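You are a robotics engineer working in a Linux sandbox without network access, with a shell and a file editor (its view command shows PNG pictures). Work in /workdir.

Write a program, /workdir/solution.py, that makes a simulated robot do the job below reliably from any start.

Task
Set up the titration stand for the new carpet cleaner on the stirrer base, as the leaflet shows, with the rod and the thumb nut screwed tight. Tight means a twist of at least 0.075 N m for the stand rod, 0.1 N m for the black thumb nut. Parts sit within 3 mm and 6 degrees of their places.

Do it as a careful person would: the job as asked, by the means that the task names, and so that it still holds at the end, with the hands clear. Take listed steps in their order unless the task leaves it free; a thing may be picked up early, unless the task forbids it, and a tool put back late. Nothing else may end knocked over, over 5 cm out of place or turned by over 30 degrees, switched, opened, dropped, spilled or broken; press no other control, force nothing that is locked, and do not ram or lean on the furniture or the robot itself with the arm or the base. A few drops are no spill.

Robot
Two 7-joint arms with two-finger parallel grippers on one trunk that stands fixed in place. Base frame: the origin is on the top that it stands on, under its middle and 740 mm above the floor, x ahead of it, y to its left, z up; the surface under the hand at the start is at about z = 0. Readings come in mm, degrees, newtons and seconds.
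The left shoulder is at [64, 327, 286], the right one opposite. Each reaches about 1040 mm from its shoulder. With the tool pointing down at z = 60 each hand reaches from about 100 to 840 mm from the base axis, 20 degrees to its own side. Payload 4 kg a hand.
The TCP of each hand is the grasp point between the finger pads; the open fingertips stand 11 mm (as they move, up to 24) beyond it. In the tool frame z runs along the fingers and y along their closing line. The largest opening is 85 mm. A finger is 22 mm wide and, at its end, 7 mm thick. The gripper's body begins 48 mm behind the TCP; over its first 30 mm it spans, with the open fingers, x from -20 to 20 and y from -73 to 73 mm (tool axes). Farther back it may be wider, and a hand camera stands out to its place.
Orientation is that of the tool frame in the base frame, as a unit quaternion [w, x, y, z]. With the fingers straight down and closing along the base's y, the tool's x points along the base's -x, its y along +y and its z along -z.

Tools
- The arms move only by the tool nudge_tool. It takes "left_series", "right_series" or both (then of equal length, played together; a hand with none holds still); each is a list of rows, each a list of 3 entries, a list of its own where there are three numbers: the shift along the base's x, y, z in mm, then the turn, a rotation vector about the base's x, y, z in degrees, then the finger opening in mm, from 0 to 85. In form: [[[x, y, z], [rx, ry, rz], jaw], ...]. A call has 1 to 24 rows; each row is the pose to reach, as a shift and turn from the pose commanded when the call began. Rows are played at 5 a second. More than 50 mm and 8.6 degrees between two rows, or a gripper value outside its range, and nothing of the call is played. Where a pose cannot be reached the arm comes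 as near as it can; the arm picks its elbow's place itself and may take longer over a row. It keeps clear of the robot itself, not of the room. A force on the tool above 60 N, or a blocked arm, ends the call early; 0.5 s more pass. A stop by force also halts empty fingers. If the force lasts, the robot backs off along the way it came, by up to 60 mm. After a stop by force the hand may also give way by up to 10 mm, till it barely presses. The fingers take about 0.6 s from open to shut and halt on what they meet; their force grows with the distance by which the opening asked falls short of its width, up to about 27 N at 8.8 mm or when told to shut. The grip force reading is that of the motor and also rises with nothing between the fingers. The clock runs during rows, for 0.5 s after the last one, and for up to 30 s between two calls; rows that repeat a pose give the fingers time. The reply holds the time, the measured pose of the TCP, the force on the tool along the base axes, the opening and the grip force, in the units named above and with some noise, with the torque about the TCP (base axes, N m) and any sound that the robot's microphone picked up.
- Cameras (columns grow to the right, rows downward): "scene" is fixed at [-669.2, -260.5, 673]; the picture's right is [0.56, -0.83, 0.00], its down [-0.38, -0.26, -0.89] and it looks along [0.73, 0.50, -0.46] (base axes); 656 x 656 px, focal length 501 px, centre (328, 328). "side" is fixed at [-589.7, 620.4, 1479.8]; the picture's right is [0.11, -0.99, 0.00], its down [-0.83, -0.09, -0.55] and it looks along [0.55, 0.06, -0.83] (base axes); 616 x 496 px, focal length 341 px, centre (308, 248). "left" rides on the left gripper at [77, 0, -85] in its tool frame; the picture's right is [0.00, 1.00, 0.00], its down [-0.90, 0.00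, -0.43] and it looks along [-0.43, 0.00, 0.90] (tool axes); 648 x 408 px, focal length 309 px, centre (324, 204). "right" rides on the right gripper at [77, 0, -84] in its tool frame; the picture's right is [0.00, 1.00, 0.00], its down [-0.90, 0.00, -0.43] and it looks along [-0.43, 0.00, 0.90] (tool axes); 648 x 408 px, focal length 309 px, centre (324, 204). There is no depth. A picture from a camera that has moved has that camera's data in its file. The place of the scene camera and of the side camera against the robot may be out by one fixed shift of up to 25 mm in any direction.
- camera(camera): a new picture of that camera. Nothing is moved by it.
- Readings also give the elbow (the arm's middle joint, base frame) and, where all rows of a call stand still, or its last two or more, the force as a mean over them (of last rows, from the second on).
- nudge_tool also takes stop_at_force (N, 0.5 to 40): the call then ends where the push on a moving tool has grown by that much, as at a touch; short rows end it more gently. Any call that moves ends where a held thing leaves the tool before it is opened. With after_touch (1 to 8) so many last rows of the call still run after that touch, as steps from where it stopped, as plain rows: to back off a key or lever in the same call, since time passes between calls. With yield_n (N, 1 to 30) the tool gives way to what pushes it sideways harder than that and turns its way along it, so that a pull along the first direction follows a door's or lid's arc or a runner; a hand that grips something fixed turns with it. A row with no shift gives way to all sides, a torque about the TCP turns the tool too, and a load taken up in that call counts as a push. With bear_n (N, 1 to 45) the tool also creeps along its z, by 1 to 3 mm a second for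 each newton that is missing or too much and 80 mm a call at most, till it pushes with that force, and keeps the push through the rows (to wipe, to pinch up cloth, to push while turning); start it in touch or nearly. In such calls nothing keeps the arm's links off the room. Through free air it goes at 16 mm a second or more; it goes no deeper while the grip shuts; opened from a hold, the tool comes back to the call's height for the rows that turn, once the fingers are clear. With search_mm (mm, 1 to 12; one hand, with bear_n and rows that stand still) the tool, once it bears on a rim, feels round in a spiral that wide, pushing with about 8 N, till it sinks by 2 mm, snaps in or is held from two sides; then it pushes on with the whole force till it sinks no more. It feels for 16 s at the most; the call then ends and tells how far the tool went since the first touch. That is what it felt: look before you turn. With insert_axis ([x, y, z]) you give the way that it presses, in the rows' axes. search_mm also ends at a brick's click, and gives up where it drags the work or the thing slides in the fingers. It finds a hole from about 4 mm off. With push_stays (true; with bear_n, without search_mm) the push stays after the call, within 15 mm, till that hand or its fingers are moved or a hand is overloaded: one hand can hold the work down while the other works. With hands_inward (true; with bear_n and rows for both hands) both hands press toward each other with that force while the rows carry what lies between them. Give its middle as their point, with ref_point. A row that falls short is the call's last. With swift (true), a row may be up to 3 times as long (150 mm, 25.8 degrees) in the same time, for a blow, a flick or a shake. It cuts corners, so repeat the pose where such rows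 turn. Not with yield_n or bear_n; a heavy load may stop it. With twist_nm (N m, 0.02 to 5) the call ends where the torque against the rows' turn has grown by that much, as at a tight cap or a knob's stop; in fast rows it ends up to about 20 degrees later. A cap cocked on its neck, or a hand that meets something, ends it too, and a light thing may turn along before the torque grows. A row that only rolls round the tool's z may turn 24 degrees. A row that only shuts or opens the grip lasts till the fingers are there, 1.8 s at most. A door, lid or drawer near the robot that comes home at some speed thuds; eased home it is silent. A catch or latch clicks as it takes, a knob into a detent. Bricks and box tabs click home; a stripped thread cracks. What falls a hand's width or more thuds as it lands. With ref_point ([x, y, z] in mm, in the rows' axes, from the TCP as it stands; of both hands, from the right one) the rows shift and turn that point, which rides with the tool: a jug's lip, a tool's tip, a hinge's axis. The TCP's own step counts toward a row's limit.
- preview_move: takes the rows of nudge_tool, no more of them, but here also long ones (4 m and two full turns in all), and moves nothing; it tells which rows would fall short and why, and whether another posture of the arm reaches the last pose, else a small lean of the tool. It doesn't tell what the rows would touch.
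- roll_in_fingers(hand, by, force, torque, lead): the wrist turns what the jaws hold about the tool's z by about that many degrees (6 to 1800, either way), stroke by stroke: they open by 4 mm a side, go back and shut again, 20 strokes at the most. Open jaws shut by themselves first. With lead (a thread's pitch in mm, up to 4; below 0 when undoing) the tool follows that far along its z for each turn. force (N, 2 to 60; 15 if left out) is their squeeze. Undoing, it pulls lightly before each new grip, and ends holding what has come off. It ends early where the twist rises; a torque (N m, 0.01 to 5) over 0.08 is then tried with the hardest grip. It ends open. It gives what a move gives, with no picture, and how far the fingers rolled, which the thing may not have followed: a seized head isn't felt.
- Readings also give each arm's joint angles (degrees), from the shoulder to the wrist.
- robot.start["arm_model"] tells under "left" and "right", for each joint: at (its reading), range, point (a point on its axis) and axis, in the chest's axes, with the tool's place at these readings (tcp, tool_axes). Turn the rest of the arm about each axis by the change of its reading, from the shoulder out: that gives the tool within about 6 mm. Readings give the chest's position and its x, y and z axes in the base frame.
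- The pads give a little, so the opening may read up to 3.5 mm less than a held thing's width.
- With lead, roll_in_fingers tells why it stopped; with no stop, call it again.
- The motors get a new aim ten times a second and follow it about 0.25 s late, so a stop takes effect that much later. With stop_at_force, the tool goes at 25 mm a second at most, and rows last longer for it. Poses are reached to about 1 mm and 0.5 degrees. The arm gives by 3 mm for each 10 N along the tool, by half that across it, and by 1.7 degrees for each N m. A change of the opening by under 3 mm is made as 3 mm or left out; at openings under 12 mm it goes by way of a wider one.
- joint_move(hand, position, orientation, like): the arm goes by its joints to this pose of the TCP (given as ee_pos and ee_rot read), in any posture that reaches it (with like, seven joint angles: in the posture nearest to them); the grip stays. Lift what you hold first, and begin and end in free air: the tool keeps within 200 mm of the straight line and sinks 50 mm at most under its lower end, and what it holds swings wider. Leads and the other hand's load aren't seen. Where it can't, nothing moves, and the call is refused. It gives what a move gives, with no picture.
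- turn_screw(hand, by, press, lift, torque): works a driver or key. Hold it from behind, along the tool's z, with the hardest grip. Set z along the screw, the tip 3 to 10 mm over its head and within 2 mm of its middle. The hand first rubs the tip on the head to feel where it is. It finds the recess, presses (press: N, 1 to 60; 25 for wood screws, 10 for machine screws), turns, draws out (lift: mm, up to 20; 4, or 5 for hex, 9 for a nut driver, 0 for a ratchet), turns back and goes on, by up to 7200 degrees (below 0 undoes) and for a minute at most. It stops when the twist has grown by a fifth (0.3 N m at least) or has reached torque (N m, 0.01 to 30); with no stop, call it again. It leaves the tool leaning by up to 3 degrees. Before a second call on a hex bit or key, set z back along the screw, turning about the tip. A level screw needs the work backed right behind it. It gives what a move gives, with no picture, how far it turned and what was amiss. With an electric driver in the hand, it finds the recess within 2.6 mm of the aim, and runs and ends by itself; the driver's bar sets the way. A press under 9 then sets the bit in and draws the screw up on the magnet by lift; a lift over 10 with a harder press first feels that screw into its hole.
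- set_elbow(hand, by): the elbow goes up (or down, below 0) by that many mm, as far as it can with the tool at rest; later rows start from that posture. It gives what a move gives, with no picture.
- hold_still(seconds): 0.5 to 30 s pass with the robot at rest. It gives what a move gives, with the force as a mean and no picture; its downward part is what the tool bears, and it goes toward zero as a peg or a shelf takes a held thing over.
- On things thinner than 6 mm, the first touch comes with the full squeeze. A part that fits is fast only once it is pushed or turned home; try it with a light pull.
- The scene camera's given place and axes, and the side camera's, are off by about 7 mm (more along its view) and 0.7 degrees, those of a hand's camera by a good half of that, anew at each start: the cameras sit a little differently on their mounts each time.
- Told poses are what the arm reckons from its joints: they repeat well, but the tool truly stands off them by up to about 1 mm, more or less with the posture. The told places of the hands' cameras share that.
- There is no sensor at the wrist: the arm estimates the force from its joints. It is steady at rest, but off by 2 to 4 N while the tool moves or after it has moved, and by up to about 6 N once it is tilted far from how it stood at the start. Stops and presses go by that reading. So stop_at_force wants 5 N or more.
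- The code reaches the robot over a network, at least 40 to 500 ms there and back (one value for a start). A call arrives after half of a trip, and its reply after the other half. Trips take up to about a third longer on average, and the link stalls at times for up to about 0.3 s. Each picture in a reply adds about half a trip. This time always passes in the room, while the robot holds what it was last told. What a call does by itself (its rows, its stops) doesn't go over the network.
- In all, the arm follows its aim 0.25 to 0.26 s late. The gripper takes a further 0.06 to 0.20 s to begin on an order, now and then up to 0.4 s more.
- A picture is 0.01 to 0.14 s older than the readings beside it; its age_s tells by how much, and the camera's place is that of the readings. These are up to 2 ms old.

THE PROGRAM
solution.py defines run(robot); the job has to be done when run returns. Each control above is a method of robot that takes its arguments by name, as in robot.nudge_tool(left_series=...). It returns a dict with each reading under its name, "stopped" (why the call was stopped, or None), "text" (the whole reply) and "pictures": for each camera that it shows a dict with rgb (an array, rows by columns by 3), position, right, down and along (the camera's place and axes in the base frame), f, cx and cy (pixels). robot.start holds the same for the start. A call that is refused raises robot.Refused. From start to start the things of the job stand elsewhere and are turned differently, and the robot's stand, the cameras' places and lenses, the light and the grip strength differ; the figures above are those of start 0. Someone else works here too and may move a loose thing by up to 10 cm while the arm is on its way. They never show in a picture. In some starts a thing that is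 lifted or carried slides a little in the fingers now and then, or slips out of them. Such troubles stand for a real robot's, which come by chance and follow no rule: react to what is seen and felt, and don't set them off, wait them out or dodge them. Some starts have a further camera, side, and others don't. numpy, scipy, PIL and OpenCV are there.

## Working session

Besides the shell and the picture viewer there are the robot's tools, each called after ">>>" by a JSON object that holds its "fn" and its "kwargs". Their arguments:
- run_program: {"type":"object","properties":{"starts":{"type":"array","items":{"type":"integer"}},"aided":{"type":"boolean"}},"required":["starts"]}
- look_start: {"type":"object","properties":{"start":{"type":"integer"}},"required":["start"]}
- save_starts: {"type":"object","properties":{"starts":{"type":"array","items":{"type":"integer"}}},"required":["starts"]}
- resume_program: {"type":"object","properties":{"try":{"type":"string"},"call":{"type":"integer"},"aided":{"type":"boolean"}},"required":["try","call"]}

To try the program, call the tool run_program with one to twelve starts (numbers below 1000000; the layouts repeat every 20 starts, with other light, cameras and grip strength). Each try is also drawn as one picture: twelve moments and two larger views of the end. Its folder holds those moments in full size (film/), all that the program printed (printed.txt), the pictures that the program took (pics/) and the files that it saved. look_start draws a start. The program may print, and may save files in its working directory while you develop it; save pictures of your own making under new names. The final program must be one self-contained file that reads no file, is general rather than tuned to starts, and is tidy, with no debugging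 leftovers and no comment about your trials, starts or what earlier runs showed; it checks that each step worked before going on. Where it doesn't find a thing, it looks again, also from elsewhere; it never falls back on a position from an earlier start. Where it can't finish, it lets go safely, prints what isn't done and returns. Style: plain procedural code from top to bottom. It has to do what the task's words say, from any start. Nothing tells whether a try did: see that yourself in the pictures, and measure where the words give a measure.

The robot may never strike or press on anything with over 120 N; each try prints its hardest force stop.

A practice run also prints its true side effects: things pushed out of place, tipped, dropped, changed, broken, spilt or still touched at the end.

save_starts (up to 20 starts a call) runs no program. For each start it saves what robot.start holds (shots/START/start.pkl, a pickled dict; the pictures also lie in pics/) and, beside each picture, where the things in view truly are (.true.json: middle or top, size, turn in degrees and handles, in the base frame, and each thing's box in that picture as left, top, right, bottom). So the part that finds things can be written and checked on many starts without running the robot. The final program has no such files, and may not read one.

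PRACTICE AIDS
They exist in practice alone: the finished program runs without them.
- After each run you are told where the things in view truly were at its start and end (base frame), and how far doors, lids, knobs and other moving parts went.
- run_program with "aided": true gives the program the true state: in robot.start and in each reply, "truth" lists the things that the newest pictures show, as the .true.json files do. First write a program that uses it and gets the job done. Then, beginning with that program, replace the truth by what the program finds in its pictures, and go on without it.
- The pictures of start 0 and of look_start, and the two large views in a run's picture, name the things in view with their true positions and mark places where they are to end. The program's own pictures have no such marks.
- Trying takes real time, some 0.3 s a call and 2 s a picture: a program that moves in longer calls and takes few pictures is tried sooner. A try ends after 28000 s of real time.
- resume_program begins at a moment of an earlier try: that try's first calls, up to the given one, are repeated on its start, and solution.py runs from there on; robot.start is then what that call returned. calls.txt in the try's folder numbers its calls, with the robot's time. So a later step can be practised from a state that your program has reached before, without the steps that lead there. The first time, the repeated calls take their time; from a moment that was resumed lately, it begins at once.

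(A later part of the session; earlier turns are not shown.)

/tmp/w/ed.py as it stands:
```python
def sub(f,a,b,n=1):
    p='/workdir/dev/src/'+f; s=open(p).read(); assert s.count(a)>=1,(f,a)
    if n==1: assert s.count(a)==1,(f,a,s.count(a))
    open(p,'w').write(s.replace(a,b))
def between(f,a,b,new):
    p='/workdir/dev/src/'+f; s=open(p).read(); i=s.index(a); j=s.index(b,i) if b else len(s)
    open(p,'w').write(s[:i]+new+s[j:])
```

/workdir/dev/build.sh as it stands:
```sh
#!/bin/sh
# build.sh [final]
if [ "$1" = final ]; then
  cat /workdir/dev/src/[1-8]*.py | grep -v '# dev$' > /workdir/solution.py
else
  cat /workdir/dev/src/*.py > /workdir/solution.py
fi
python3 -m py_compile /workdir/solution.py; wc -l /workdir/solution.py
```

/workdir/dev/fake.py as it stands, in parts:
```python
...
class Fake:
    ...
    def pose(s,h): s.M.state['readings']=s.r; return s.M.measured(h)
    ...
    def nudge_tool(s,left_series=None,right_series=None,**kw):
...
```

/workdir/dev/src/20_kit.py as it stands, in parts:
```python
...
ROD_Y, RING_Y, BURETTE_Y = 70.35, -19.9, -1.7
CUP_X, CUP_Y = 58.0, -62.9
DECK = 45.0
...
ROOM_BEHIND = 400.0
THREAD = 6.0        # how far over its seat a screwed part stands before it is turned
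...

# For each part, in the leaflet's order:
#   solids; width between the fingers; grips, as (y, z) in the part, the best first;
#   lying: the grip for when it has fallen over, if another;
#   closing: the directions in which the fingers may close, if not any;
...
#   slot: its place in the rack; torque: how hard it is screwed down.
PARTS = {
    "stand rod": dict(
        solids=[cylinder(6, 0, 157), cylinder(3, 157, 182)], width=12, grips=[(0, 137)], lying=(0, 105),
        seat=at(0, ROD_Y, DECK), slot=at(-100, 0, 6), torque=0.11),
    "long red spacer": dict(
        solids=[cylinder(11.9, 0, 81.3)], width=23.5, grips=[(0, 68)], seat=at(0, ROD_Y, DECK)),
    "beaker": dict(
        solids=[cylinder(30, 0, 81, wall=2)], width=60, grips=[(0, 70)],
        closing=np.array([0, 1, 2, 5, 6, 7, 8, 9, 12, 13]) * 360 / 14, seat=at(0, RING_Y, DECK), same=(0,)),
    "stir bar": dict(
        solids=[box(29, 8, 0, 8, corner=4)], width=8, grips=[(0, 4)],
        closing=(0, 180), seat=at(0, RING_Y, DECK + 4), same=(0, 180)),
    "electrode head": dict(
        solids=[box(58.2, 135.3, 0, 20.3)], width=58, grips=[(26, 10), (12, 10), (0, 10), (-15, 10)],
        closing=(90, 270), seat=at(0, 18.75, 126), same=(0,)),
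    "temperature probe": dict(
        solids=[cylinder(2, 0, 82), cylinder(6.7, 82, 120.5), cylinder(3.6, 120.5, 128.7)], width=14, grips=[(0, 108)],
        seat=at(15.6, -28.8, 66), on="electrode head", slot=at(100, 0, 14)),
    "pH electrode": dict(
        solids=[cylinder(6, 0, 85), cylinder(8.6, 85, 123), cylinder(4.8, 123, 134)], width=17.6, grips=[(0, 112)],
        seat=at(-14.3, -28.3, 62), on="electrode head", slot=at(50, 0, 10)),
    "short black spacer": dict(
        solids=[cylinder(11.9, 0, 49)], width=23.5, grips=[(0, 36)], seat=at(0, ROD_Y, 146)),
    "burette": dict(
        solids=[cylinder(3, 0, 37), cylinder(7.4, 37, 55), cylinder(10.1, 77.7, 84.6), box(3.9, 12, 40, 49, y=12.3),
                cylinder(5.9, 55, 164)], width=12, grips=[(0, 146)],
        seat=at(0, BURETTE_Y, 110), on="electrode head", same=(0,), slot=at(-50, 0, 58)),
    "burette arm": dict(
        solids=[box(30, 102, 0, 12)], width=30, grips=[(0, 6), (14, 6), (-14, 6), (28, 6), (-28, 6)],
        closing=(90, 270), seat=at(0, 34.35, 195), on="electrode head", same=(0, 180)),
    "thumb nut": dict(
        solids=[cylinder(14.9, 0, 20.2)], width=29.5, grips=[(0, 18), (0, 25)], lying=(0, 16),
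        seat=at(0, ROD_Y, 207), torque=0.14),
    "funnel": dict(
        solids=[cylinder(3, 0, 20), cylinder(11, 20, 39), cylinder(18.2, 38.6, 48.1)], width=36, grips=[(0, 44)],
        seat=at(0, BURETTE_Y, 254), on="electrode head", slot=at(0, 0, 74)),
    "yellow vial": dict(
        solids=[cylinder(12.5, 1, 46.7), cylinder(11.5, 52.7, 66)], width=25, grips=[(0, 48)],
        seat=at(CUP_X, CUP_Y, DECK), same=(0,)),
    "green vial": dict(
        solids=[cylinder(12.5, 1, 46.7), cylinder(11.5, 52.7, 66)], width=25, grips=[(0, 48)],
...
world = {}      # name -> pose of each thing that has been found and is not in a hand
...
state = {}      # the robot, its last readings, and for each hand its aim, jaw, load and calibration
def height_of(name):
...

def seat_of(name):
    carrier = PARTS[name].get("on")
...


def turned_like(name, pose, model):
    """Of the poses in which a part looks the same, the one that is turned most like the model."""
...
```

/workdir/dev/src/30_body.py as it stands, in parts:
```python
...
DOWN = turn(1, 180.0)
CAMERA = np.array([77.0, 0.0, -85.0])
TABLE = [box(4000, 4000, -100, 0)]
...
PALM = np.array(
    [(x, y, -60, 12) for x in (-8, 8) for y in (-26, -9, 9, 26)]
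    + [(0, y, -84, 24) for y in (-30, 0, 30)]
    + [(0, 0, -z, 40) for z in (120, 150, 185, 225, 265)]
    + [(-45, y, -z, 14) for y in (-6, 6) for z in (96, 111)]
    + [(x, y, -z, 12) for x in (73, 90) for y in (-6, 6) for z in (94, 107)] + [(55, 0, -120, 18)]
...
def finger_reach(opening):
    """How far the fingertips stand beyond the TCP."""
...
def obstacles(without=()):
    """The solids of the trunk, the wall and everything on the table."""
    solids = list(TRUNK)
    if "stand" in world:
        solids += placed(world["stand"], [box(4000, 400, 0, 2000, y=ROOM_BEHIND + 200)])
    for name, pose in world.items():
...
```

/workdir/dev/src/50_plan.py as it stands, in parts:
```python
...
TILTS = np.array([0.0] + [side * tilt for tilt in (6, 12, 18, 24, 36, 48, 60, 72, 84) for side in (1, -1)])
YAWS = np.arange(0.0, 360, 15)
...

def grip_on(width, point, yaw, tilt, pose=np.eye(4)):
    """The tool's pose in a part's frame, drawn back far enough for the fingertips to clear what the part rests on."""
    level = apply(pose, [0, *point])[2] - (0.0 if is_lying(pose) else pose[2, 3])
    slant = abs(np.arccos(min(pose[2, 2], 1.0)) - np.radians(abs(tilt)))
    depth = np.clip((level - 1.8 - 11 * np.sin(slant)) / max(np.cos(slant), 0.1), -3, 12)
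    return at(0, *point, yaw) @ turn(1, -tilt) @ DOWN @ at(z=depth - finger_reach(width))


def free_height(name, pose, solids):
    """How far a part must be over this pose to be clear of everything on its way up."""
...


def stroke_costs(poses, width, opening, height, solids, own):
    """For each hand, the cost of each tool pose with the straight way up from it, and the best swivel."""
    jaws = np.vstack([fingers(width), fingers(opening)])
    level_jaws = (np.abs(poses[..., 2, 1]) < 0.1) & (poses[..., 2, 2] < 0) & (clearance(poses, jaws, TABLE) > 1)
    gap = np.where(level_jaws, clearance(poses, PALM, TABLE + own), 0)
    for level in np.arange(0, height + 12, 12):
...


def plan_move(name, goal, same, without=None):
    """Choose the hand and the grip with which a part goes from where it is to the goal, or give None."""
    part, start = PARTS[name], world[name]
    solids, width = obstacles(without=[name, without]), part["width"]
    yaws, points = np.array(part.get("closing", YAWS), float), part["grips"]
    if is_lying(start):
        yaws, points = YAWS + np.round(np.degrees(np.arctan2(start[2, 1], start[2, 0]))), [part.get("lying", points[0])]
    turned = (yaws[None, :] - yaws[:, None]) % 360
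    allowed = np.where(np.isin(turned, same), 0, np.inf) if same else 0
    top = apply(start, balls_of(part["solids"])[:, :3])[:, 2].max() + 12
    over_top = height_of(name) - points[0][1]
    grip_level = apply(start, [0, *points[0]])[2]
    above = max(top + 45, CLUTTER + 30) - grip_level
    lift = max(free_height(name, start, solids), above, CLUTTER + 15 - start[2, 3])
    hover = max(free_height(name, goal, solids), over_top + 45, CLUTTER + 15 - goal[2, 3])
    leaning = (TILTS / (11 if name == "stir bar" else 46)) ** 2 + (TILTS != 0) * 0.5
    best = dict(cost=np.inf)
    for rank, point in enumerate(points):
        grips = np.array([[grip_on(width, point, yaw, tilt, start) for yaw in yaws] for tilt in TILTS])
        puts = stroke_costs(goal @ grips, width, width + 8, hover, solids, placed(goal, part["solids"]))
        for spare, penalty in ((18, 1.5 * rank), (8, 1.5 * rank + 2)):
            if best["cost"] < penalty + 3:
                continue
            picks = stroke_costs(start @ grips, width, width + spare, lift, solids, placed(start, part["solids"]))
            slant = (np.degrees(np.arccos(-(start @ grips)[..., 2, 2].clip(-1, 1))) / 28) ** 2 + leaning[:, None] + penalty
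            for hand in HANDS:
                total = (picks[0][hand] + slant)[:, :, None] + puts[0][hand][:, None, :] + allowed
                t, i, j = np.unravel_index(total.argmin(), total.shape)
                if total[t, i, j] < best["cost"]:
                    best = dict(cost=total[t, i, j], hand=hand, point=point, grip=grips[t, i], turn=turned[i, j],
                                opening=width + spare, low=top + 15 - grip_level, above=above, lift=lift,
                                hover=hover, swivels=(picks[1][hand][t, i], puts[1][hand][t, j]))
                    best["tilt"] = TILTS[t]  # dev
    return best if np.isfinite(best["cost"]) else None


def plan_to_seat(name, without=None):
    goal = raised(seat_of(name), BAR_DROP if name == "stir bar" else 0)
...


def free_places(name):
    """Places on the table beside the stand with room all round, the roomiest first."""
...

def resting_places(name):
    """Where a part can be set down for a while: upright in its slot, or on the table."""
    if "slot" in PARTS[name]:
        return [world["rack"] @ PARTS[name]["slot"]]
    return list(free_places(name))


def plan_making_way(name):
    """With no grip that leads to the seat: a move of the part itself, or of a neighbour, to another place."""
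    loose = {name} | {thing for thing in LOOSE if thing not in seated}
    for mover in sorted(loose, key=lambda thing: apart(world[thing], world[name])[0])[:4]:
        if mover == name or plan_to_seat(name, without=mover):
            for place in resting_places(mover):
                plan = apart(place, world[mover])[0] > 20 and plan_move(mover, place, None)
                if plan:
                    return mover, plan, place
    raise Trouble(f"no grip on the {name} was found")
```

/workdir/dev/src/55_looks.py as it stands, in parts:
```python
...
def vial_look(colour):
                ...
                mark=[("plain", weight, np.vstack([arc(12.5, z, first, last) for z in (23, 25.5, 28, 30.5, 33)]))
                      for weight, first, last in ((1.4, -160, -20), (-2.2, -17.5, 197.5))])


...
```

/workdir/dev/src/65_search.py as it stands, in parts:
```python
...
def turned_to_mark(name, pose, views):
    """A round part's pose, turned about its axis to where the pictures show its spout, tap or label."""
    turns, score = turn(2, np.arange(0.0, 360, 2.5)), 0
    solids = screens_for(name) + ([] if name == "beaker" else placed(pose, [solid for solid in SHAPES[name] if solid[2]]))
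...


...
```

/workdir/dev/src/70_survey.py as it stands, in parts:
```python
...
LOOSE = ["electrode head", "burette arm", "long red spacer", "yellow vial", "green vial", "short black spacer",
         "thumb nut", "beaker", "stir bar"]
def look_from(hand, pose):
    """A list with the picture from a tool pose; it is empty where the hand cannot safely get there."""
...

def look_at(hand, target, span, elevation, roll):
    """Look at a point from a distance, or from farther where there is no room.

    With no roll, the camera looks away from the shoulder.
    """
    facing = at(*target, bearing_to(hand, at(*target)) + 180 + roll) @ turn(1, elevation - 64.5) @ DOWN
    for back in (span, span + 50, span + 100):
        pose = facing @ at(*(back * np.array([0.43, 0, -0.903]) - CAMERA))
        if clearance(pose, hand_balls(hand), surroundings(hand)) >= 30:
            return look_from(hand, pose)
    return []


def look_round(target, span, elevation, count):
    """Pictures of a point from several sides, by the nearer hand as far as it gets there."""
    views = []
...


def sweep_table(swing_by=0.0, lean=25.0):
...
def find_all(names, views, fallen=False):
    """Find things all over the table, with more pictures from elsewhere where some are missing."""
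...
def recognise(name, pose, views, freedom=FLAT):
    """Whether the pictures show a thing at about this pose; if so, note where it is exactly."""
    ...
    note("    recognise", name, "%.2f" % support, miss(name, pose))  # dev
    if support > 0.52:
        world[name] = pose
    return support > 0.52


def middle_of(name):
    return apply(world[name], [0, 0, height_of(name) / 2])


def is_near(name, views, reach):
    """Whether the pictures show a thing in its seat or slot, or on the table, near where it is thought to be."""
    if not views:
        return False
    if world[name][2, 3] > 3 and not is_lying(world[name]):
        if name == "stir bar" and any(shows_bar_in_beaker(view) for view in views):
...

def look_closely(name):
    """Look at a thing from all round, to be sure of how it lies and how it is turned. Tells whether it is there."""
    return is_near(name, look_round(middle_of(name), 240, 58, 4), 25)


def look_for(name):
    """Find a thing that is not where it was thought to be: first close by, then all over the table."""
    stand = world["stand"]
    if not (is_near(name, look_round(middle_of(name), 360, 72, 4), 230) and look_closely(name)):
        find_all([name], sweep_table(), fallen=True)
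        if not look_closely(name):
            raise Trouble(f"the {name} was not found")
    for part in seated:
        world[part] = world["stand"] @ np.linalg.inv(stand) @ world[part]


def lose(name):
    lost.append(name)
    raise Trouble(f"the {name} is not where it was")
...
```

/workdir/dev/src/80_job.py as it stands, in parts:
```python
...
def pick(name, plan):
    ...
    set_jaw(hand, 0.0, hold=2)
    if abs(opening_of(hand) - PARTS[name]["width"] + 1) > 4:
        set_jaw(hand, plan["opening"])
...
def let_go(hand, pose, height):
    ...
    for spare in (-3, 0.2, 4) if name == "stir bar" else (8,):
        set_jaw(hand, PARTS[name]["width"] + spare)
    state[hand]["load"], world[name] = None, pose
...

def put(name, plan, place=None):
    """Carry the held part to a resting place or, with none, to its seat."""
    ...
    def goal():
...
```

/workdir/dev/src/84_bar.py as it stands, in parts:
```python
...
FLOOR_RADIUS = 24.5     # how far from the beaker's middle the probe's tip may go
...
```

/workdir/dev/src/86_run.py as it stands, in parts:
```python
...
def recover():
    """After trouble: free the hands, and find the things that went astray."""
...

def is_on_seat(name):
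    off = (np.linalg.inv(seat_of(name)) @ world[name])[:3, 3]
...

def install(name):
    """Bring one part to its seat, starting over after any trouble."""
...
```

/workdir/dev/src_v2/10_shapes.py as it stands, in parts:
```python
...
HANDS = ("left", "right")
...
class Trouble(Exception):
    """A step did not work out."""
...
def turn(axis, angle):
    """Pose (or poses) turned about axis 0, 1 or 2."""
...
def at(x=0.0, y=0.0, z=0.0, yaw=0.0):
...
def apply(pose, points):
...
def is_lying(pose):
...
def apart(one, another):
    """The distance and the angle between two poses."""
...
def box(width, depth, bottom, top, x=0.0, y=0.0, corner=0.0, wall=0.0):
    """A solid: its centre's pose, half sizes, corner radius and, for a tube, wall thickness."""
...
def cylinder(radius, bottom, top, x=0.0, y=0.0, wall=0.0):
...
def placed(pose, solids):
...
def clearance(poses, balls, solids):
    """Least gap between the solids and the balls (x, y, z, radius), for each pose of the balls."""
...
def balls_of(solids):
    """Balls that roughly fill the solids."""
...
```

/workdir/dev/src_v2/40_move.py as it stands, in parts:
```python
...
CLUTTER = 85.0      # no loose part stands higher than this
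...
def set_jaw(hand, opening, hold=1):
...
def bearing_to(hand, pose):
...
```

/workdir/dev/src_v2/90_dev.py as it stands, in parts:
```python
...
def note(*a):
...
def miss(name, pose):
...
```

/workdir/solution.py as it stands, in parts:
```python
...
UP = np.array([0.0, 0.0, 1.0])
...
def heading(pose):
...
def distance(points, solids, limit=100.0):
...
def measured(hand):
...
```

```bash
cd /workdir; cp -r dev/src dev/src_v3; cd /tmp/w; cat > e1.py <<'E'
from ed import *
# kit: lying grips
sub('20_kit.py',"#   lying: the grip for when it has fallen over, if another;","#   lying: the grips for when it has fallen over, as (width, z);")
between('20_kit.py','PARTS = {','VIALS =','''PARTS = {
    "stand rod": dict(
        solids=[cylinder(6, 0, 157), cylinder(3, 157, 182)],
        width=12, grips=[(0, 137)], lying=[(12, 105), (12, 145), (12, 60), (12, 12)],
        seat=at(0, ROD_Y, DECK), slot=at(-100, 0, 6), torque=0.11),
    "long red spacer": dict(
        solids=[cylinder(11.9, 0, 81.3)],
        width=23.5, grips=[(0, 68)], lying=[(23.5, 68), (23.5, 40), (23.5, 8)],
        seat=at(0, ROD_Y, DECK)),
    "beaker": dict(
        solids=[cylinder(30, 0, 81, wall=2)],
        width=60, grips=[(0, 70)], lying=[(60, 65), (60, 40), (60, 12)],
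        closing=np.array([0, 1, 2, 5, 6, 7, 8, 9, 12, 13]) * 360 / 14,
        seat=at(0, RING_Y, DECK), same=(0,)),
    "stir bar": dict(
        solids=[box(29, 8, 0, 8, corner=4)],
        width=8, grips=[(0, 4)], closing=(0, 180),
        seat=at(0, RING_Y, DECK + 4), same=(0, 180)),
    "electrode head": dict(
        solids=[box(58.2, 135.3, 0, 20.3)],
        width=58, grips=[(26, 10), (12, 10), (0, 10), (-15, 10)], closing=(90, 270),
        seat=at(0, 18.75, 126), same=(0,)),
    "temperature probe": dict(
        solids=[cylinder(2, 0, 82), cylinder(6.7, 82, 120.5), cylinder(3.6, 120.5, 128.7)],
        width=14, grips=[(0, 108)], lying=[(14, 106), (14, 118), (14, 86)],
        seat=at(15.6, -28.8, 66), on="electrode head", slot=at(100, 0, 14)),
    "pH electrode": dict(
        solids=[cylinder(6, 0, 85), cylinder(8.6, 85, 123), cylinder(4.8, 123, 134)],
        width=17.6, grips=[(0, 112)], lying=[(17.6, 110), (17.6, 121), (12, 65), (12, 20)],
        seat=at(-14.3, -28.3, 62), on="electrode head", slot=at(50, 0, 10)),
    "short black spacer": dict(
        solids=[cylinder(11.9, 0, 49)],
        width=23.5, grips=[(0, 36)], lying=[(23.5, 36), (23.5, 8)],
        seat=at(0, ROD_Y, 146)),
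    "burette": dict(
        solids=[cylinder(3, 0, 37), cylinder(7.4, 37, 55), cylinder(10.1, 77.7, 84.6), box(3.9, 12, 40, 49, y=12.3),
                cylinder(5.9, 55, 164)],
        width=12, grips=[(0, 146)], lying=[(12, 105), (12, 130), (12, 157)],
        seat=at(0, BURETTE_Y, 110), on="electrode head", same=(0,), slot=at(-50, 0, 58)),
    "burette arm": dict(
        solids=[box(30, 102, 0, 12)],
        width=30, grips=[(0, 6), (14, 6), (-14, 6), (28, 6), (-28, 6)], closing=(90, 270),
        seat=at(0, 34.35, 195), on="electrode head", same=(0, 180)),
    "thumb nut": dict(
        solids=[cylinder(14.9, 0, 20.2)],
        width=29.5, grips=[(0, 18), (0, 25)], lying=[(29.5, 16)],
        seat=at(0, ROD_Y, 207), torque=0.14),
    "funnel": dict(
        solids=[cylinder(3, 0, 20), cylinder(11, 20, 39), cylinder(18.2, 38.6, 48.1)],
        width=36, grips=[(0, 44)], lying=[(36, 44)],
        seat=at(0, BURETTE_Y, 254), on="electrode head", slot=at(0, 0, 74)),
    "yellow vial": dict(**VIAL, seat=at(CUP_X, CUP_Y, DECK)),
    "green vial": dict(**VIAL, seat=at(-CUP_X, CUP_Y, DECK)),
}
''')
sub('20_kit.py','''
# For each part, in the leaflet's order:''','''VIAL = dict(solids=[cylinder(12.5, 1, 46.7), cylinder(11.5, 52.7, 66)],
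            width=25, grips=[(0, 48)], lying=[(25, 46), (25, 10)], same=(0,))

# For each part, in the leaflet's order:''')
between('50_plan.py','def grip_on','def free_height','''def grip_on(width, point, yaw, tilt, pose=np.eye(4)):
    """The tool's pose in a part's frame, drawn back far enough for the fingertips to clear what the part rests on."""
    grip = at(0, *point, yaw) @ turn(1, -tilt) @ DOWN
    across, sideways, along, level = np.abs((pose @ grip)[2] - [0, 0, 0, 0.0 if is_lying(pose) else pose[2, 3]])
    depth = (level - 1.8 - 11 * across - (width / 2 + 12) * sideways) / max(along, 0.1)
    return grip @ at(z=np.clip(depth, 16 * sideways - 3, 12) - finger_reach(width))


''')
sub('50_plan.py','''    level_jaws = (np.abs(poses[..., 2, 1]) < 0.1) & (poses[..., 2, 2] < 0) & (clearance(poses, jaws, TABLE) > 1)
    gap = np.where(level_jaws, clearance(poses, PALM, TABLE + own), 0)''','''    from_above = (np.abs(poses[..., 2, 1]) < 0.55) & (poses[..., 2, 2] < 0) & (clearance(poses, jaws, TABLE) > 1)
    gap = np.where(from_above, clearance(poses, PALM, TABLE + own), 0)''')
between('50_plan.py','def plan_move','def plan_to_seat','''def plan_move(name, goal, same, without=None):
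    """Choose the hand and the grip with which a part goes from where it is to the goal, or give None."""
    part, start, solids = PARTS[name], world[name], obstacles(without=[name, without])
    yaws, points = np.array(part.get("closing", YAWS), float), [(part["width"], point) for point in part["grips"]]
    if is_lying(start):
        yaws = YAWS + np.round(np.degrees(np.arctan2(start[2, 1], start[2, 0])))
        points = [(width, (0, z)) for width, z in part["lying"]]
    turned = (yaws[None, :] - yaws[:, None]) % 360
    allowed = np.where(np.isin(turned, same), 0, np.inf) if same else 0
    top = apply(start, balls_of(part["solids"])[:, :3])[:, 2].max() + 12
    leaning = (TILTS / (11 if name == "stir bar" else 46)) ** 2 + (TILTS != 0) * 0.5
    best = dict(cost=np.inf)
    for rank, (width, point) in enumerate(points):
        grip_level = apply(start, [0, *point])[2]
        above = max(top + 45, CLUTTER + 30) - grip_level
        lift = max(free_height(name, start, solids), above, CLUTTER + 15 - start[2, 3])
        hover = max(free_height(name, goal, solids), height_of(name) - point[1] + 45, CLUTTER + 15 - goal[2, 3])
        grips = np.array([[grip_on(width, point, yaw, tilt, start) for yaw in yaws] for tilt in TILTS])
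        puts = stroke_costs(goal @ grips, width, width + 8, hover, solids, placed(goal, part["solids"]))
        for spare, penalty in ((18, 1.5 * rank), (8, 1.5 * rank + 2)):
            if best["cost"] < penalty + 3:
                continue
            picks = stroke_costs(start @ grips, width, width + spare, lift, solids, placed(start, part["solids"]))
            slant = (np.degrees(np.arccos(-(start @ grips)[..., 2, 2].clip(-1, 1))) / 28) ** 2
            slant += 12 * np.abs((start @ grips)[..., 2, 1]) + leaning[:, None] * (not is_lying(goal)) + penalty
            for hand in HANDS:
                total = (picks[0][hand] + slant)[:, :, None] + puts[0][hand][:, None, :] + allowed
                t, i, j = np.unravel_index(total.argmin(), total.shape)
                if total[t, i, j] < best["cost"]:
                    best = dict(cost=total[t, i, j], hand=hand, grip=grips[t, i], turn=turned[i, j], width=width,
                                opening=width + spare, low=top + 15 - grip_level, above=above, lift=lift,
                                hover=hover, swivels=(picks[1][hand][t, i], puts[1][hand][t, j]))
                    best.update(tilt=TILTS[t], point=point)  # dev
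    return best if np.isfinite(best["cost"]) else None


''')
between('50_plan.py','def resting_places',None,'''def resting_places(name):
    """Where a part can be set down for a while: upright in its slot or on the table, else lying as it does."""
    places = free_places(name)
    upright = [world["rack"] @ PARTS[name]["slot"]] if "slot" in PARTS[name] else list(places)
    centred = at(*-middle_of(name)[:2]) @ world[name]
    return upright + [at(*place[:3, 3], yaw) @ centred for place in places[:4] for yaw in (0, 60, -60) if is_lying(centred)]


def plan_making_way(name):
    """With no grip that leads to the seat: a move of the part itself, or of a neighbour, to another place."""
    loose = {name} | {thing for thing in LOOSE if thing not in seated}
    for mover in sorted(loose, key=lambda thing: apart(world[thing], world[name])[0])[:4]:
        if mover == name or plan_to_seat(name, without=mover):
            for place in resting_places(mover):
                plan = apart(place, world[mover])[0] > 20 and plan_move(mover, place, (0,) if is_lying(place) else None)
                if plan:
                    return mover, plan, place
    raise Trouble(f"no grip on the {name} was found")
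''')
sub('70_survey.py','''def middle_of(name):
    return apply(world[name], [0, 0, height_of(name) / 2])


''','')
sub('20_kit.py','''def seat_of(name):''','''def middle_of(name):
    return apply(world[name], [0, 0, height_of(name) / 2])


def seat_of(name):''')
sub('80_job.py','''PARTS[name]["width"] + 1) > 4''','''plan["width"] + 1) > 4''')
sub('80_job.py','''        set_jaw(hand, PARTS[name]["width"] + spare)''','''        set_jaw(hand, state[hand]["origin"][1]["width"] + spare)''')
E
python3 e1.py; (OMP_NUM_THREADS=1 timeout 570 python3 mc2.py 0 1 0 > o0.txt 2>&1 & OMP_NUM_THREADS=1 timeout 570 python3 mc2.py 1 1 0 > o1.txt 2>&1; wait); cat o0.txt o1.txt
```

```text
4 stand rod [ 31.04 -76.67] gap 8 stand frame [237.33 -39.23]
4 temperature probe [ 56.77 -81.3 ] gap 10 stand frame [222.4  -17.76]
4 pH electrode [ 62.49 -28.14] gap 12 stand frame [180.78 -51.31]
4 thumb nut [345.52  75.13] gap 1 stand frame [-92.38  75.79]
4 funnel [139.27 -13.66] gap 3 stand frame [116.24  -7.26]
6 thumb nut [436.86 118.49] gap 0 stand frame [ 12.48 110.44]
8 temperature probe [ 50.3  -58.03] gap 12 stand frame [210.52 -38.79]
10 burette [ 299.95 -258.47] gap 4 stand frame [163.47 -14.55]
12 stand rod [323.2  104.82] gap 10 stand frame [102.51  39.73]
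12 burette [268.06 132.01] gap 4 stand frame [122.29 -18.48]
14 stand rod [371.15  66.88] gap 1 stand frame [ 95.44 100.46]
16 temperature probe [ 52.29 -49.44] gap 0 stand frame [203.05 -43.46]
16 pH electrode [ 57.59 -52.18] gap 2 stand frame [201.23 -37.77]
16 short black spacer [328.37 117.27] gap 5 stand frame [-110.06   33.88]
18 temperature probe [ 53.28 -29.5 ] gap 8 stand frame [188.25 -56.86]
18 thumb nut [ 82.25 -23.63] gap 20 stand frame [163.61 -40.52]
18 funnel [ 40.12 -94.37] gap 13 stand frame [243.42 -20.3 ]
18 yellow vial [229.9  198.26] gap 5 stand frame [-97.69 -93.02]
stand rod {0: 6, -1: 3, 1: 1}
long red spacer {0: 9, 1: 1}
beaker {0: 5, 1: 5}
temperature probe {0: 5, -1: 4, 1: 1}
pH electrode {0: 6, -1: 2, 1: 2}
short black spacer {0: 8, 1: 1, -1: 1}
burette {1: 4, 0: 4, -1: 2}
thumb nut {0: 7, -1: 3}
funnel {0: 8, -1: 2}
yellow vial {0: 3, 1: 6, -1: 1}
green vial {1: 4, 0: 4, 2: 2}
201.84875464439392
1 thumb nut [ 397.4  -355.77] gap 3 stand frame [210.77  82.9 ]
3 thumb nut [ 292.92 -256.37] gap 15 stand frame [111.37 -21.58]
13 thumb nut [196.75 -92.91] gap 7 stand frame [  -2.09 -117.75]
15 burette [170.51 -25.62] gap 5 stand frame [102.61  23.29]
17 thumb nut [273.66 -78.54] gap 27 stand frame [ 67.09 133.65]
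17 funnel [118.96 -18.84] gap 6 stand frame [134.27 -17.95]
stand rod {0: 10}
long red spacer {0: 10}
beaker {0: 9, 1: 1}
temperature probe {0: 9, 1: 1}
pH electrode {0: 9, 1: 1}
short black spacer {0: 10}
burette {0: 6, 1: 3, -1: 1}
thumb nut {-1: 4, 0: 6}
funnel {0: 9, -1: 1}
yellow vial {0: 5, 1: 5}
green vial {1: 5, 0: 4, 2: 1}
121.84727144241333
```

```bash
cd /tmp/w; cat > e2.py <<'E'
from ed import *
between('70_survey.py','def look_at','def look_round','''def look_at(hand, target, span, elevation, roll):
    """Look at a point from a distance; from farther or lower where the hand cannot get there.

    With no roll, the camera looks away from the shoulder.
    """
    for lower in (0, 20):
        facing = at(*target, bearing_to(hand, at(*target)) + 180 + roll) @ turn(1, elevation - lower - 64.5) @ DOWN
        for back in (span, span + 50, span + 100):
            views = look_from(hand, facing @ at(*(back * np.array([0.43, 0, -0.903]) - CAMERA)))
            if views:
                return views
    return []


''')
sub('70_survey.py','''    if support > 0.52:
        world[name] = pose
    return support > 0.52
''','''    seen = support > (0.36 if name == "beaker" else 0.52)
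    if seen:
        world[name] = pose
    return seen
''')
sub('70_survey.py','''    if not views:
        return False
    if world''','''    if world''')
between('70_survey.py','def look_closely','def lose','''def look_closely(name):
    """Look at a thing from all round, to be sure of how it lies and how it is turned. False if it is not there."""
    views = look_round(middle_of(name), 240, 58, 4)
    return not views or is_near(name, views, 25)


def look_for(name):
    """Find a thing that is not where it was thought to be: first close by, then all over the table."""
    stand, views = world["stand"], look_round(middle_of(name), 360, 72, 4)
    if not (views and is_near(name, views, 230) and look_closely(name)):
        find_all([name], sweep_table(), fallen=True)
        if not look_closely(name):
            raise Trouble(f"the {name} was not found")
    for part in seated:
        world[part] = world["stand"] @ np.linalg.inv(stand) @ world[part]


''')
sub('55_looks.py','''for weight, first, last in ((1.4, -160, -20), (-2.2, -17.5, 197.5))])''','''for weight, first, last in ((-1, -175, -162.5), (1, -157.5, -145), (1, -35, -22.5), (-1, -17.5, -5))])''')
sub('30_body.py','''        solids += placed(world["stand"], [box(4000, 400, 0, 2000, y=ROOM_BEHIND + 200)])''','''        solids += placed(world["stand"], BOUNDS)''')
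sub('30_body.py','''"""The solids of the trunk, the wall and everything on the table."""''','''"""The solids of the trunk, the bounds of the work space and everything on the table."""''')
sub('20_kit.py','''
VIAL = dict(''','''
# In the stand's frame: the wall behind it, and the corner beyond the rack, where other things are kept.
BOUNDS = [box(4000, 400, 0, 2000, y=ROOM_BEHIND + 200), box(400, 200, 0, 190, x=660, y=ROOM_BEHIND - 100)]
VIAL = dict(''')
between('86_run.py','def is_on_seat','def install','''def askew(name):
    return apart(world[name], turned_like(name, seat_of(name), world[name]))[1]


def is_on_seat(name):
    off = (np.linalg.inv(seat_of(name)) @ world[name])[:3, 3]
    if name == "stir bar":
        return np.linalg.norm(off) < FLOOR_RADIUS
    return np.linalg.norm(off[:2]) < 3 and off[2] < 4 + THREAD * ("torque" in PARTS[name]) and askew(name) < 5


def align(name):
    """A round part can twist in the fingers: see where its tap or label points, and set it in again if need be."""
    for attempt in range(4):
        views = look_round(middle_of(name), 240, 58, 4)
        if views and recognise(name, world[name], views, (1, 1, 0, 0, 0, 0)):
            world[name] = turned_to_mark(name, world[name], views)
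        note("  align", name, len(views), "%.1f" % askew(name), miss(name, world[name]))  # dev
        plan = attempt < 3 and askew(name) > 3.5 and plan_to_seat(name)
        if not plan:
            return
        pick(name, plan)
        put(name, plan)


''')
E
python3 e2.py; grep -n "seated" /workdir/dev/src/*.py | cut -c1-170
```

```text
/workdir/dev/src/20_kit.py:90:seated = []     # the parts that are on the stand
/workdir/dev/src/20_kit.py:106:    if carrier in seated:
/workdir/dev/src/50_plan.py:111:    loose = {name} | {thing for thing in LOOSE if thing not in seated}
/workdir/dev/src/70_survey.py:162:    for part in seated:
/workdir/dev/src/70_survey.py:175:        if thing != name and thing not in seated and apart(world[thing], before)[0] < 150:
/workdir/dev/src/70_survey.py:192:        for name in ["stand"] + seated:
/workdir/dev/src/70_survey.py:194:    if "electrode head" in seated:
/workdir/dev/src/80_job.py:51:    if name in seated:
/workdir/dev/src/80_job.py:52:        seated.remove(name)
/workdir/dev/src/82_screw.py:9:    """The hand, and the grip on the seated part from which its wrist rolls most freely."""
/workdir/dev/src/86_run.py:77:                if name not in seated:
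/workdir/dev/src/86_run.py:78:                    seated.append(name)
/workdir/dev/src/86_run.py:94:    for record in (world, seated, lost, mishaps):
/workdir/dev/src/86_run.py:109:    if "stir bar" in seated and not bar_is_centred():
/workdir/dev/src/90_dev.py:18:    m = dict(hand=hand, tag='%s:%s' % (f.f_code.co_name, f.f_locals.get('name', '')), caller=f.f_back.f_code.co_name, pic=r['pictures'][hand
```

```bash
cd /tmp/w; cat > e3.py <<'E'
from ed import *
between('86_run.py','def askew','def run','''def is_on_seat(name):
    off = (np.linalg.inv(seat_of(name)) @ world[name])[:3, 3]
    if name == "stir bar":
        return np.linalg.norm(off) < FLOOR_RADIUS
    askew = apart(world[name], turned_like(name, seat_of(name), world[name]))[1]
    return np.linalg.norm(off[:2]) < 3 and off[2] < 4 + THREAD * ("torque" in PARTS[name]) and askew < 4.2


def bring_to_seat(name):
    """Move a part to its seat or, where no grip allows that yet, make way for that move."""
    if name in VIALS and world[name][2, 3] < 3 and not look_closely(name):
        lose(name)
    plan = plan_to_seat(name)
    mover, plan, place = (name, plan, None) if plan else plan_making_way(name)
    pick(mover, plan)
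    put(mover, plan, place)
    if place is None and name in VIALS + ["burette"]:
        check_twist(name)


def install(name):
    """Set up one part, starting over after any trouble."""
    troubled = False
    for _ in range(12):
        try:
            state["grip"] = None
            if troubled:
                recover()
                troubled = False
            if not is_on_seat(name):
                bring_to_seat(name)
            if is_on_seat(name):
                if name not in seated:
                    seated.append(name)
                if "torque" in PARTS[name]:
                    screw(name)
                if name == "stir bar":
                    centre_bar()
                return
        except Trouble as trouble:
            print(f"{name}: {trouble}")
            note("TROUBLE", name, trouble)  # dev
            troubled = True
            if state["grip"] and not lost:
                mishaps.append(state["grip"])
    raise Trouble(f"the {name} could not be set up")


''')
sub('80_job.py','''def put(name, plan, place=None):''','''def check_twist(name):
    """A round part can twist in the fingers: see from all round where its tap or label points."""
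    views = look_round(middle_of(name), 240, 58, 4)
    if views and recognise(name, world[name], views, (1, 1, 0, 0, 0, 0)):
        world[name] = turned_to_mark(name, world[name], views)
    note("  twist", name, len(views), "%.1f" % heading(np.linalg.inv(seat_of(name)) @ world[name]), miss(name, world[name]))  # dev


def put(name, plan, place=None):''')
sub('65_search.py','np.arange(0.0, 360, 2.5)','np.arange(0.0, 360, 1.25)')
E
python3 e3.py
cat > /workdir/dev/exp_drop.py <<'E'


# experiment: drop the listed parts once each over a free place
_put = put
DROP = DROPLIST
def put(name, plan, place=None):
    if name not in DROP or place is not None:
        return _put(name, plan, place)
    DROP.remove(name)
    hand = plan['hand']
    rng = np.random.default_rng(int(abs(state['robot'].start['left_ee_pos'][0] * 10)) + len(DROP))
    height = float(rng.choice([100, 140, 200]))
    places = np.array([world["stand"] @ at(x, y) for x in range(-400, 251, 40) for y in range(-160, 201, 40)])
    room = np.minimum(distance(places[:, :3, 3] + 30 * UP, obstacles(), 110.0), distance(places[:, :3, 3] + 150 * UP, obstacles(), 110.0))
    far = np.linalg.norm(places[:, :2, 3] - world["stand"][:2, 3], axis=1)
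    now = measured(hand) @ state[hand]['load'][1]
    for p in places[np.argsort(far / 12 - room)[:20]]:
        try:
            travel(hand, at(*(p - now)[:2, 3], height - now[2, 3]) @ measured(hand))
            break
        except Trouble:
            pass
    v = rng.normal(size=2) * 5
    rows = [[[v[0] * k, v[1] * k, 0], [0, 0, 0], plan['opening'] if k > 1 else 0.0] for k in range(1, 6)]
    state['readings'] = state['robot'].nudge_tool(**{hand + '_series': rows})
    state[hand].update(aim=measured(hand), jaw=plan['opening'])
    note('DROP', name, height, measured(hand)[:3, 3], state['readings']['stopped'], state['readings'].get('sound'))
    raise Trouble('dropped')
E
cat > /workdir/dev/drop.sh <<'E'
#!/bin/sh
sh /workdir/dev/build.sh; sed "s/DROPLIST/$1/" /workdir/dev/exp_drop.py >> /workdir/solution.py; python3 -m py_compile /workdir/solution.py
E
cd /workdir; (OMP_NUM_THREADS=1 python3 /tmp/t9.py 0 > /tmp/w/o0.txt 2>&1 & OMP_NUM_THREADS=1 python3 /tmp/t9.py 1 > /tmp/w/o1.txt 2>&1; wait); cat /tmp/w/o0.txt /tmp/w/o1.txt | cut -c1-220; sh dev/build.sh
```

```text
0 rod:l2/0 spac:l6/-24 beak:r2/-6 bar:r7/0 head:l3/-12y26 prob:l3/-12 elec:l3/0 spac:r4/0 bure:l1/0 arm:l2/0 nut:l10/-6 funn:l2/0 vial:l3/12 vial:l3/12 6s
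2 rod:r2/0 spac:r7/36 beak:l2/0 bar:r7/0 head:r3/-12y26 prob:r2/0 elec:r2/0 spac:l5/0 bure:r1/0 arm:r2/0 nut:l4/0 funn:r2/0 vial:l2/12 vial:r3/0 6s
4 rod:l2/0 spac:r6/-24 beak:l1/0 bar:r9/0 head:l2/-12y26 prob:l3/-12 elec:l3/0 spac:l4/0 bure:l1/0 arm:r2/-12 nut:r4/0 funn:l2/0 vial:l3/12 vial:l3/12 6s
6 rod:l2/0 spac:l6/-24 beak:l2/0 bar:l7/0 head:l3/-12y26 prob:l2/0 elec:l2/0 spac:l4/0 bure:l1/0 arm:l4/18 nut:l4/0 funn:l2/0 vial:l3/0 vial:l3/12 6s
8 rod:l2/0 spac:r6/-24 beak:r2/0 [WAY stir bar 13] bar:r7/0 head:l3/-12y26 prob:l3/-12 elec:l3/0 spac:r4/0 bure:l1/0 arm:l2/0 nut:l4/0 funn:l2/0 vial:l3/12 vial:r3/18 6s
10 rod:r2/0 spac:r6/-24 beak:l2/0 bar:r9/12 head:l3/-12y26 prob:r2/0 elec:r2/0 spac:r5/12 bure:r1/0 arm:r2/0 nut:r4/0 funn:r2/0 vial:l5/24 vial:r2/12 6s
12 rod:l2/0 spac:r6/-24 beak:l2/0 bar:r11/-12 head:l3/-12y26 prob:l2/0 elec:l2/0 spac:l4/0 bure:l1/0 arm:l3/0 nut:r4/0 funn:l2/0 vial:l4/-18 vial:l3/12 6s
14 rod:l2/0 spac:r6/-24 beak:l2/-12 bar:l7/0 head:l2/-12y26 prob:l2/0 elec:l2/0 spac:l4/0 bure:l1/0 arm:l2/0 nut:r6/18 funn:l2/0 vial:l3/6 vial:l3/12 5s
16 rod:l2/0 spac:r6/-24 beak:l1/0 bar:l8/0 head:l3/-12y26 prob:l3/-12 elec:l3/0 spac:l4/0 bure:l1/0 arm:l2/0 nut:r4/0 funn:l2/0 vial:l3/12 vial:r3/12 6s
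18 rod:l2/0 spac:r6/-24 beak:l2/0 bar:r7/0 head:r3/-12y26 prob:l3/-12 elec:l3/0 spac:r4/0 bure:l1/0 arm:r2/0 nut:l6/6 funn:l2/0 vial:l3/12 vial:l3/12 7s
1 rod:r2/0 spac:r6/-24 beak:l1/0 bar:l8/0 head:r3/-12y26 prob:r2/0 elec:r2/0 spac:r5/-18 bure:r1/0 arm:r4/0 nut:r4/12 funn:r2/0 vial:l3/12 vial:l3/12 6s
3 rod:r2/0 spac:l6/-24 beak:r2/6 bar:r7/0 head:r3/-12y26 prob:r2/0 elec:r2/0 spac:r4/0 bure:r1/0 arm:r2/0 nut:r6/6 funn:r2/0 vial:l3/12 vial:l3/12 6s
5 rod:l2/0 spac:r6/-24 beak:l1/0 bar:l8/0 head:l3/-12y26 prob:l2/0 elec:l2/0 spac:l4/0 bure:l1/0 arm:l2/0 nut:r4/0 funn:l2/0 vial:l4/12 vial:l3/12 7s
7 rod:l2/0 spac:r6/-24 beak:l3/-12 bar:r7/0 head:l3/-12y26 prob:l2/0 elec:l2/0 spac:l4/0 bure:l1/0 arm:l2/6 nut:l4/0 funn:l2/0 vial:l4/6 vial:l3/12 6s
9 rod:l2/0 spac:l6/-24 beak:l1/0 bar:r8/0 head:l3/-18y26 prob:l2/0 elec:l2/0 spac:l4/0 bure:l1/0 arm:l3/6 nut:r4/0 funn:l2/0 vial:l3/0 vial:l2/12 6s
11 rod:l2/0 spac:l6/-24 beak:l2/0 bar:r8/0 head:l2/-12y26 prob:l2/0 elec:l2/0 spac:l4/0 bure:l1/0 arm:l2/0 nut:r4/0 funn:l2/0 vial:l3/6 vial:l2/12 7s
13 rod:r2/0 spac:l6/-24 beak:l2/0 bar:l8/0 head:l3/24y26 prob:r2/0 elec:r2/0 spac:r4/0 bure:r1/0 arm:r7/-18y14 nut:l5/18 funn:r2/0 vial:l3/12 vial:r2/12 6s
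15 rod:l2/0 spac:r6/-24 beak:l1/0 bar:r11/12 head:l3/-12y26 prob:l3/-12 elec:l3/0 spac:l4/0 bure:l1/0 arm:r2/0 nut:l4/0 funn:l2/0 vial:l3/12 vial:l3/12 5s
17 rod:l2/0 spac:r6/-24 beak:l2/0 bar:r10/12 head:l3/-12y26 prob:l3/-12 elec:l3/0 spac:l4/0 bure:l1/0 arm:l2/0 nut:r4/0 funn:l2/0 vial:r3/12 vial:l3/12 7s
19 rod:l2/0 spac:l6/-24 beak:l2/0 bar:l8/0 head:l3/-12y26 prob:l2/0 elec:l2/0 spac:l4/0 bure:l1/0 arm:l2/0 nut:l4/0 funn:l2/0 vial:l4/12 [WAY green vial 2] vial:l3/12 8s
1721 /workdir/solution.py
```

```bash
cd /workdir; python3 - <<'E'
p='/workdir/dev/exp_drop.py'; s=open(p).read()
s=s.replace("DROP = DROPLIST\n","""DROP = []
_run = run
def run(robot):
    DROP[:] = [str(n) for n in np.random.default_rng(int(abs(robot.start['left_ee_pos'][1] * 10))).permutation(DROPLIST)[:DROPCOUNT]]
    print(DROP)
    _run(robot)
""")
open(p,'w').write(s)
E
cat > dev/drop.sh <<'E'
#!/bin/sh
sh /workdir/dev/build.sh; sed "s/DROPLIST/$1/; s/DROPCOUNT/$2/" /workdir/dev/exp_drop.py >> /workdir/solution.py; python3 -m py_compile /workdir/solution.py
E
sh dev/drop.sh "list(PARTS)" 6; tail -32 solution.py | head -12
```

```text
1721 /workdir/solution.py

# experiment: drop the listed parts once each over a free place
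_put = put
DROP = []
_run = run
def run(robot):
    DROP[:] = [str(n) for n in np.random.default_rng(int(abs(robot.start['left_ee_pos'][1] * 10))).permutation(list(PARTS))[:6]]
    print(DROP)
    _run(robot)
def put(name, plan, place=None):
    if name not in DROP or place is not None:
        return _put(name, plan, place)
```

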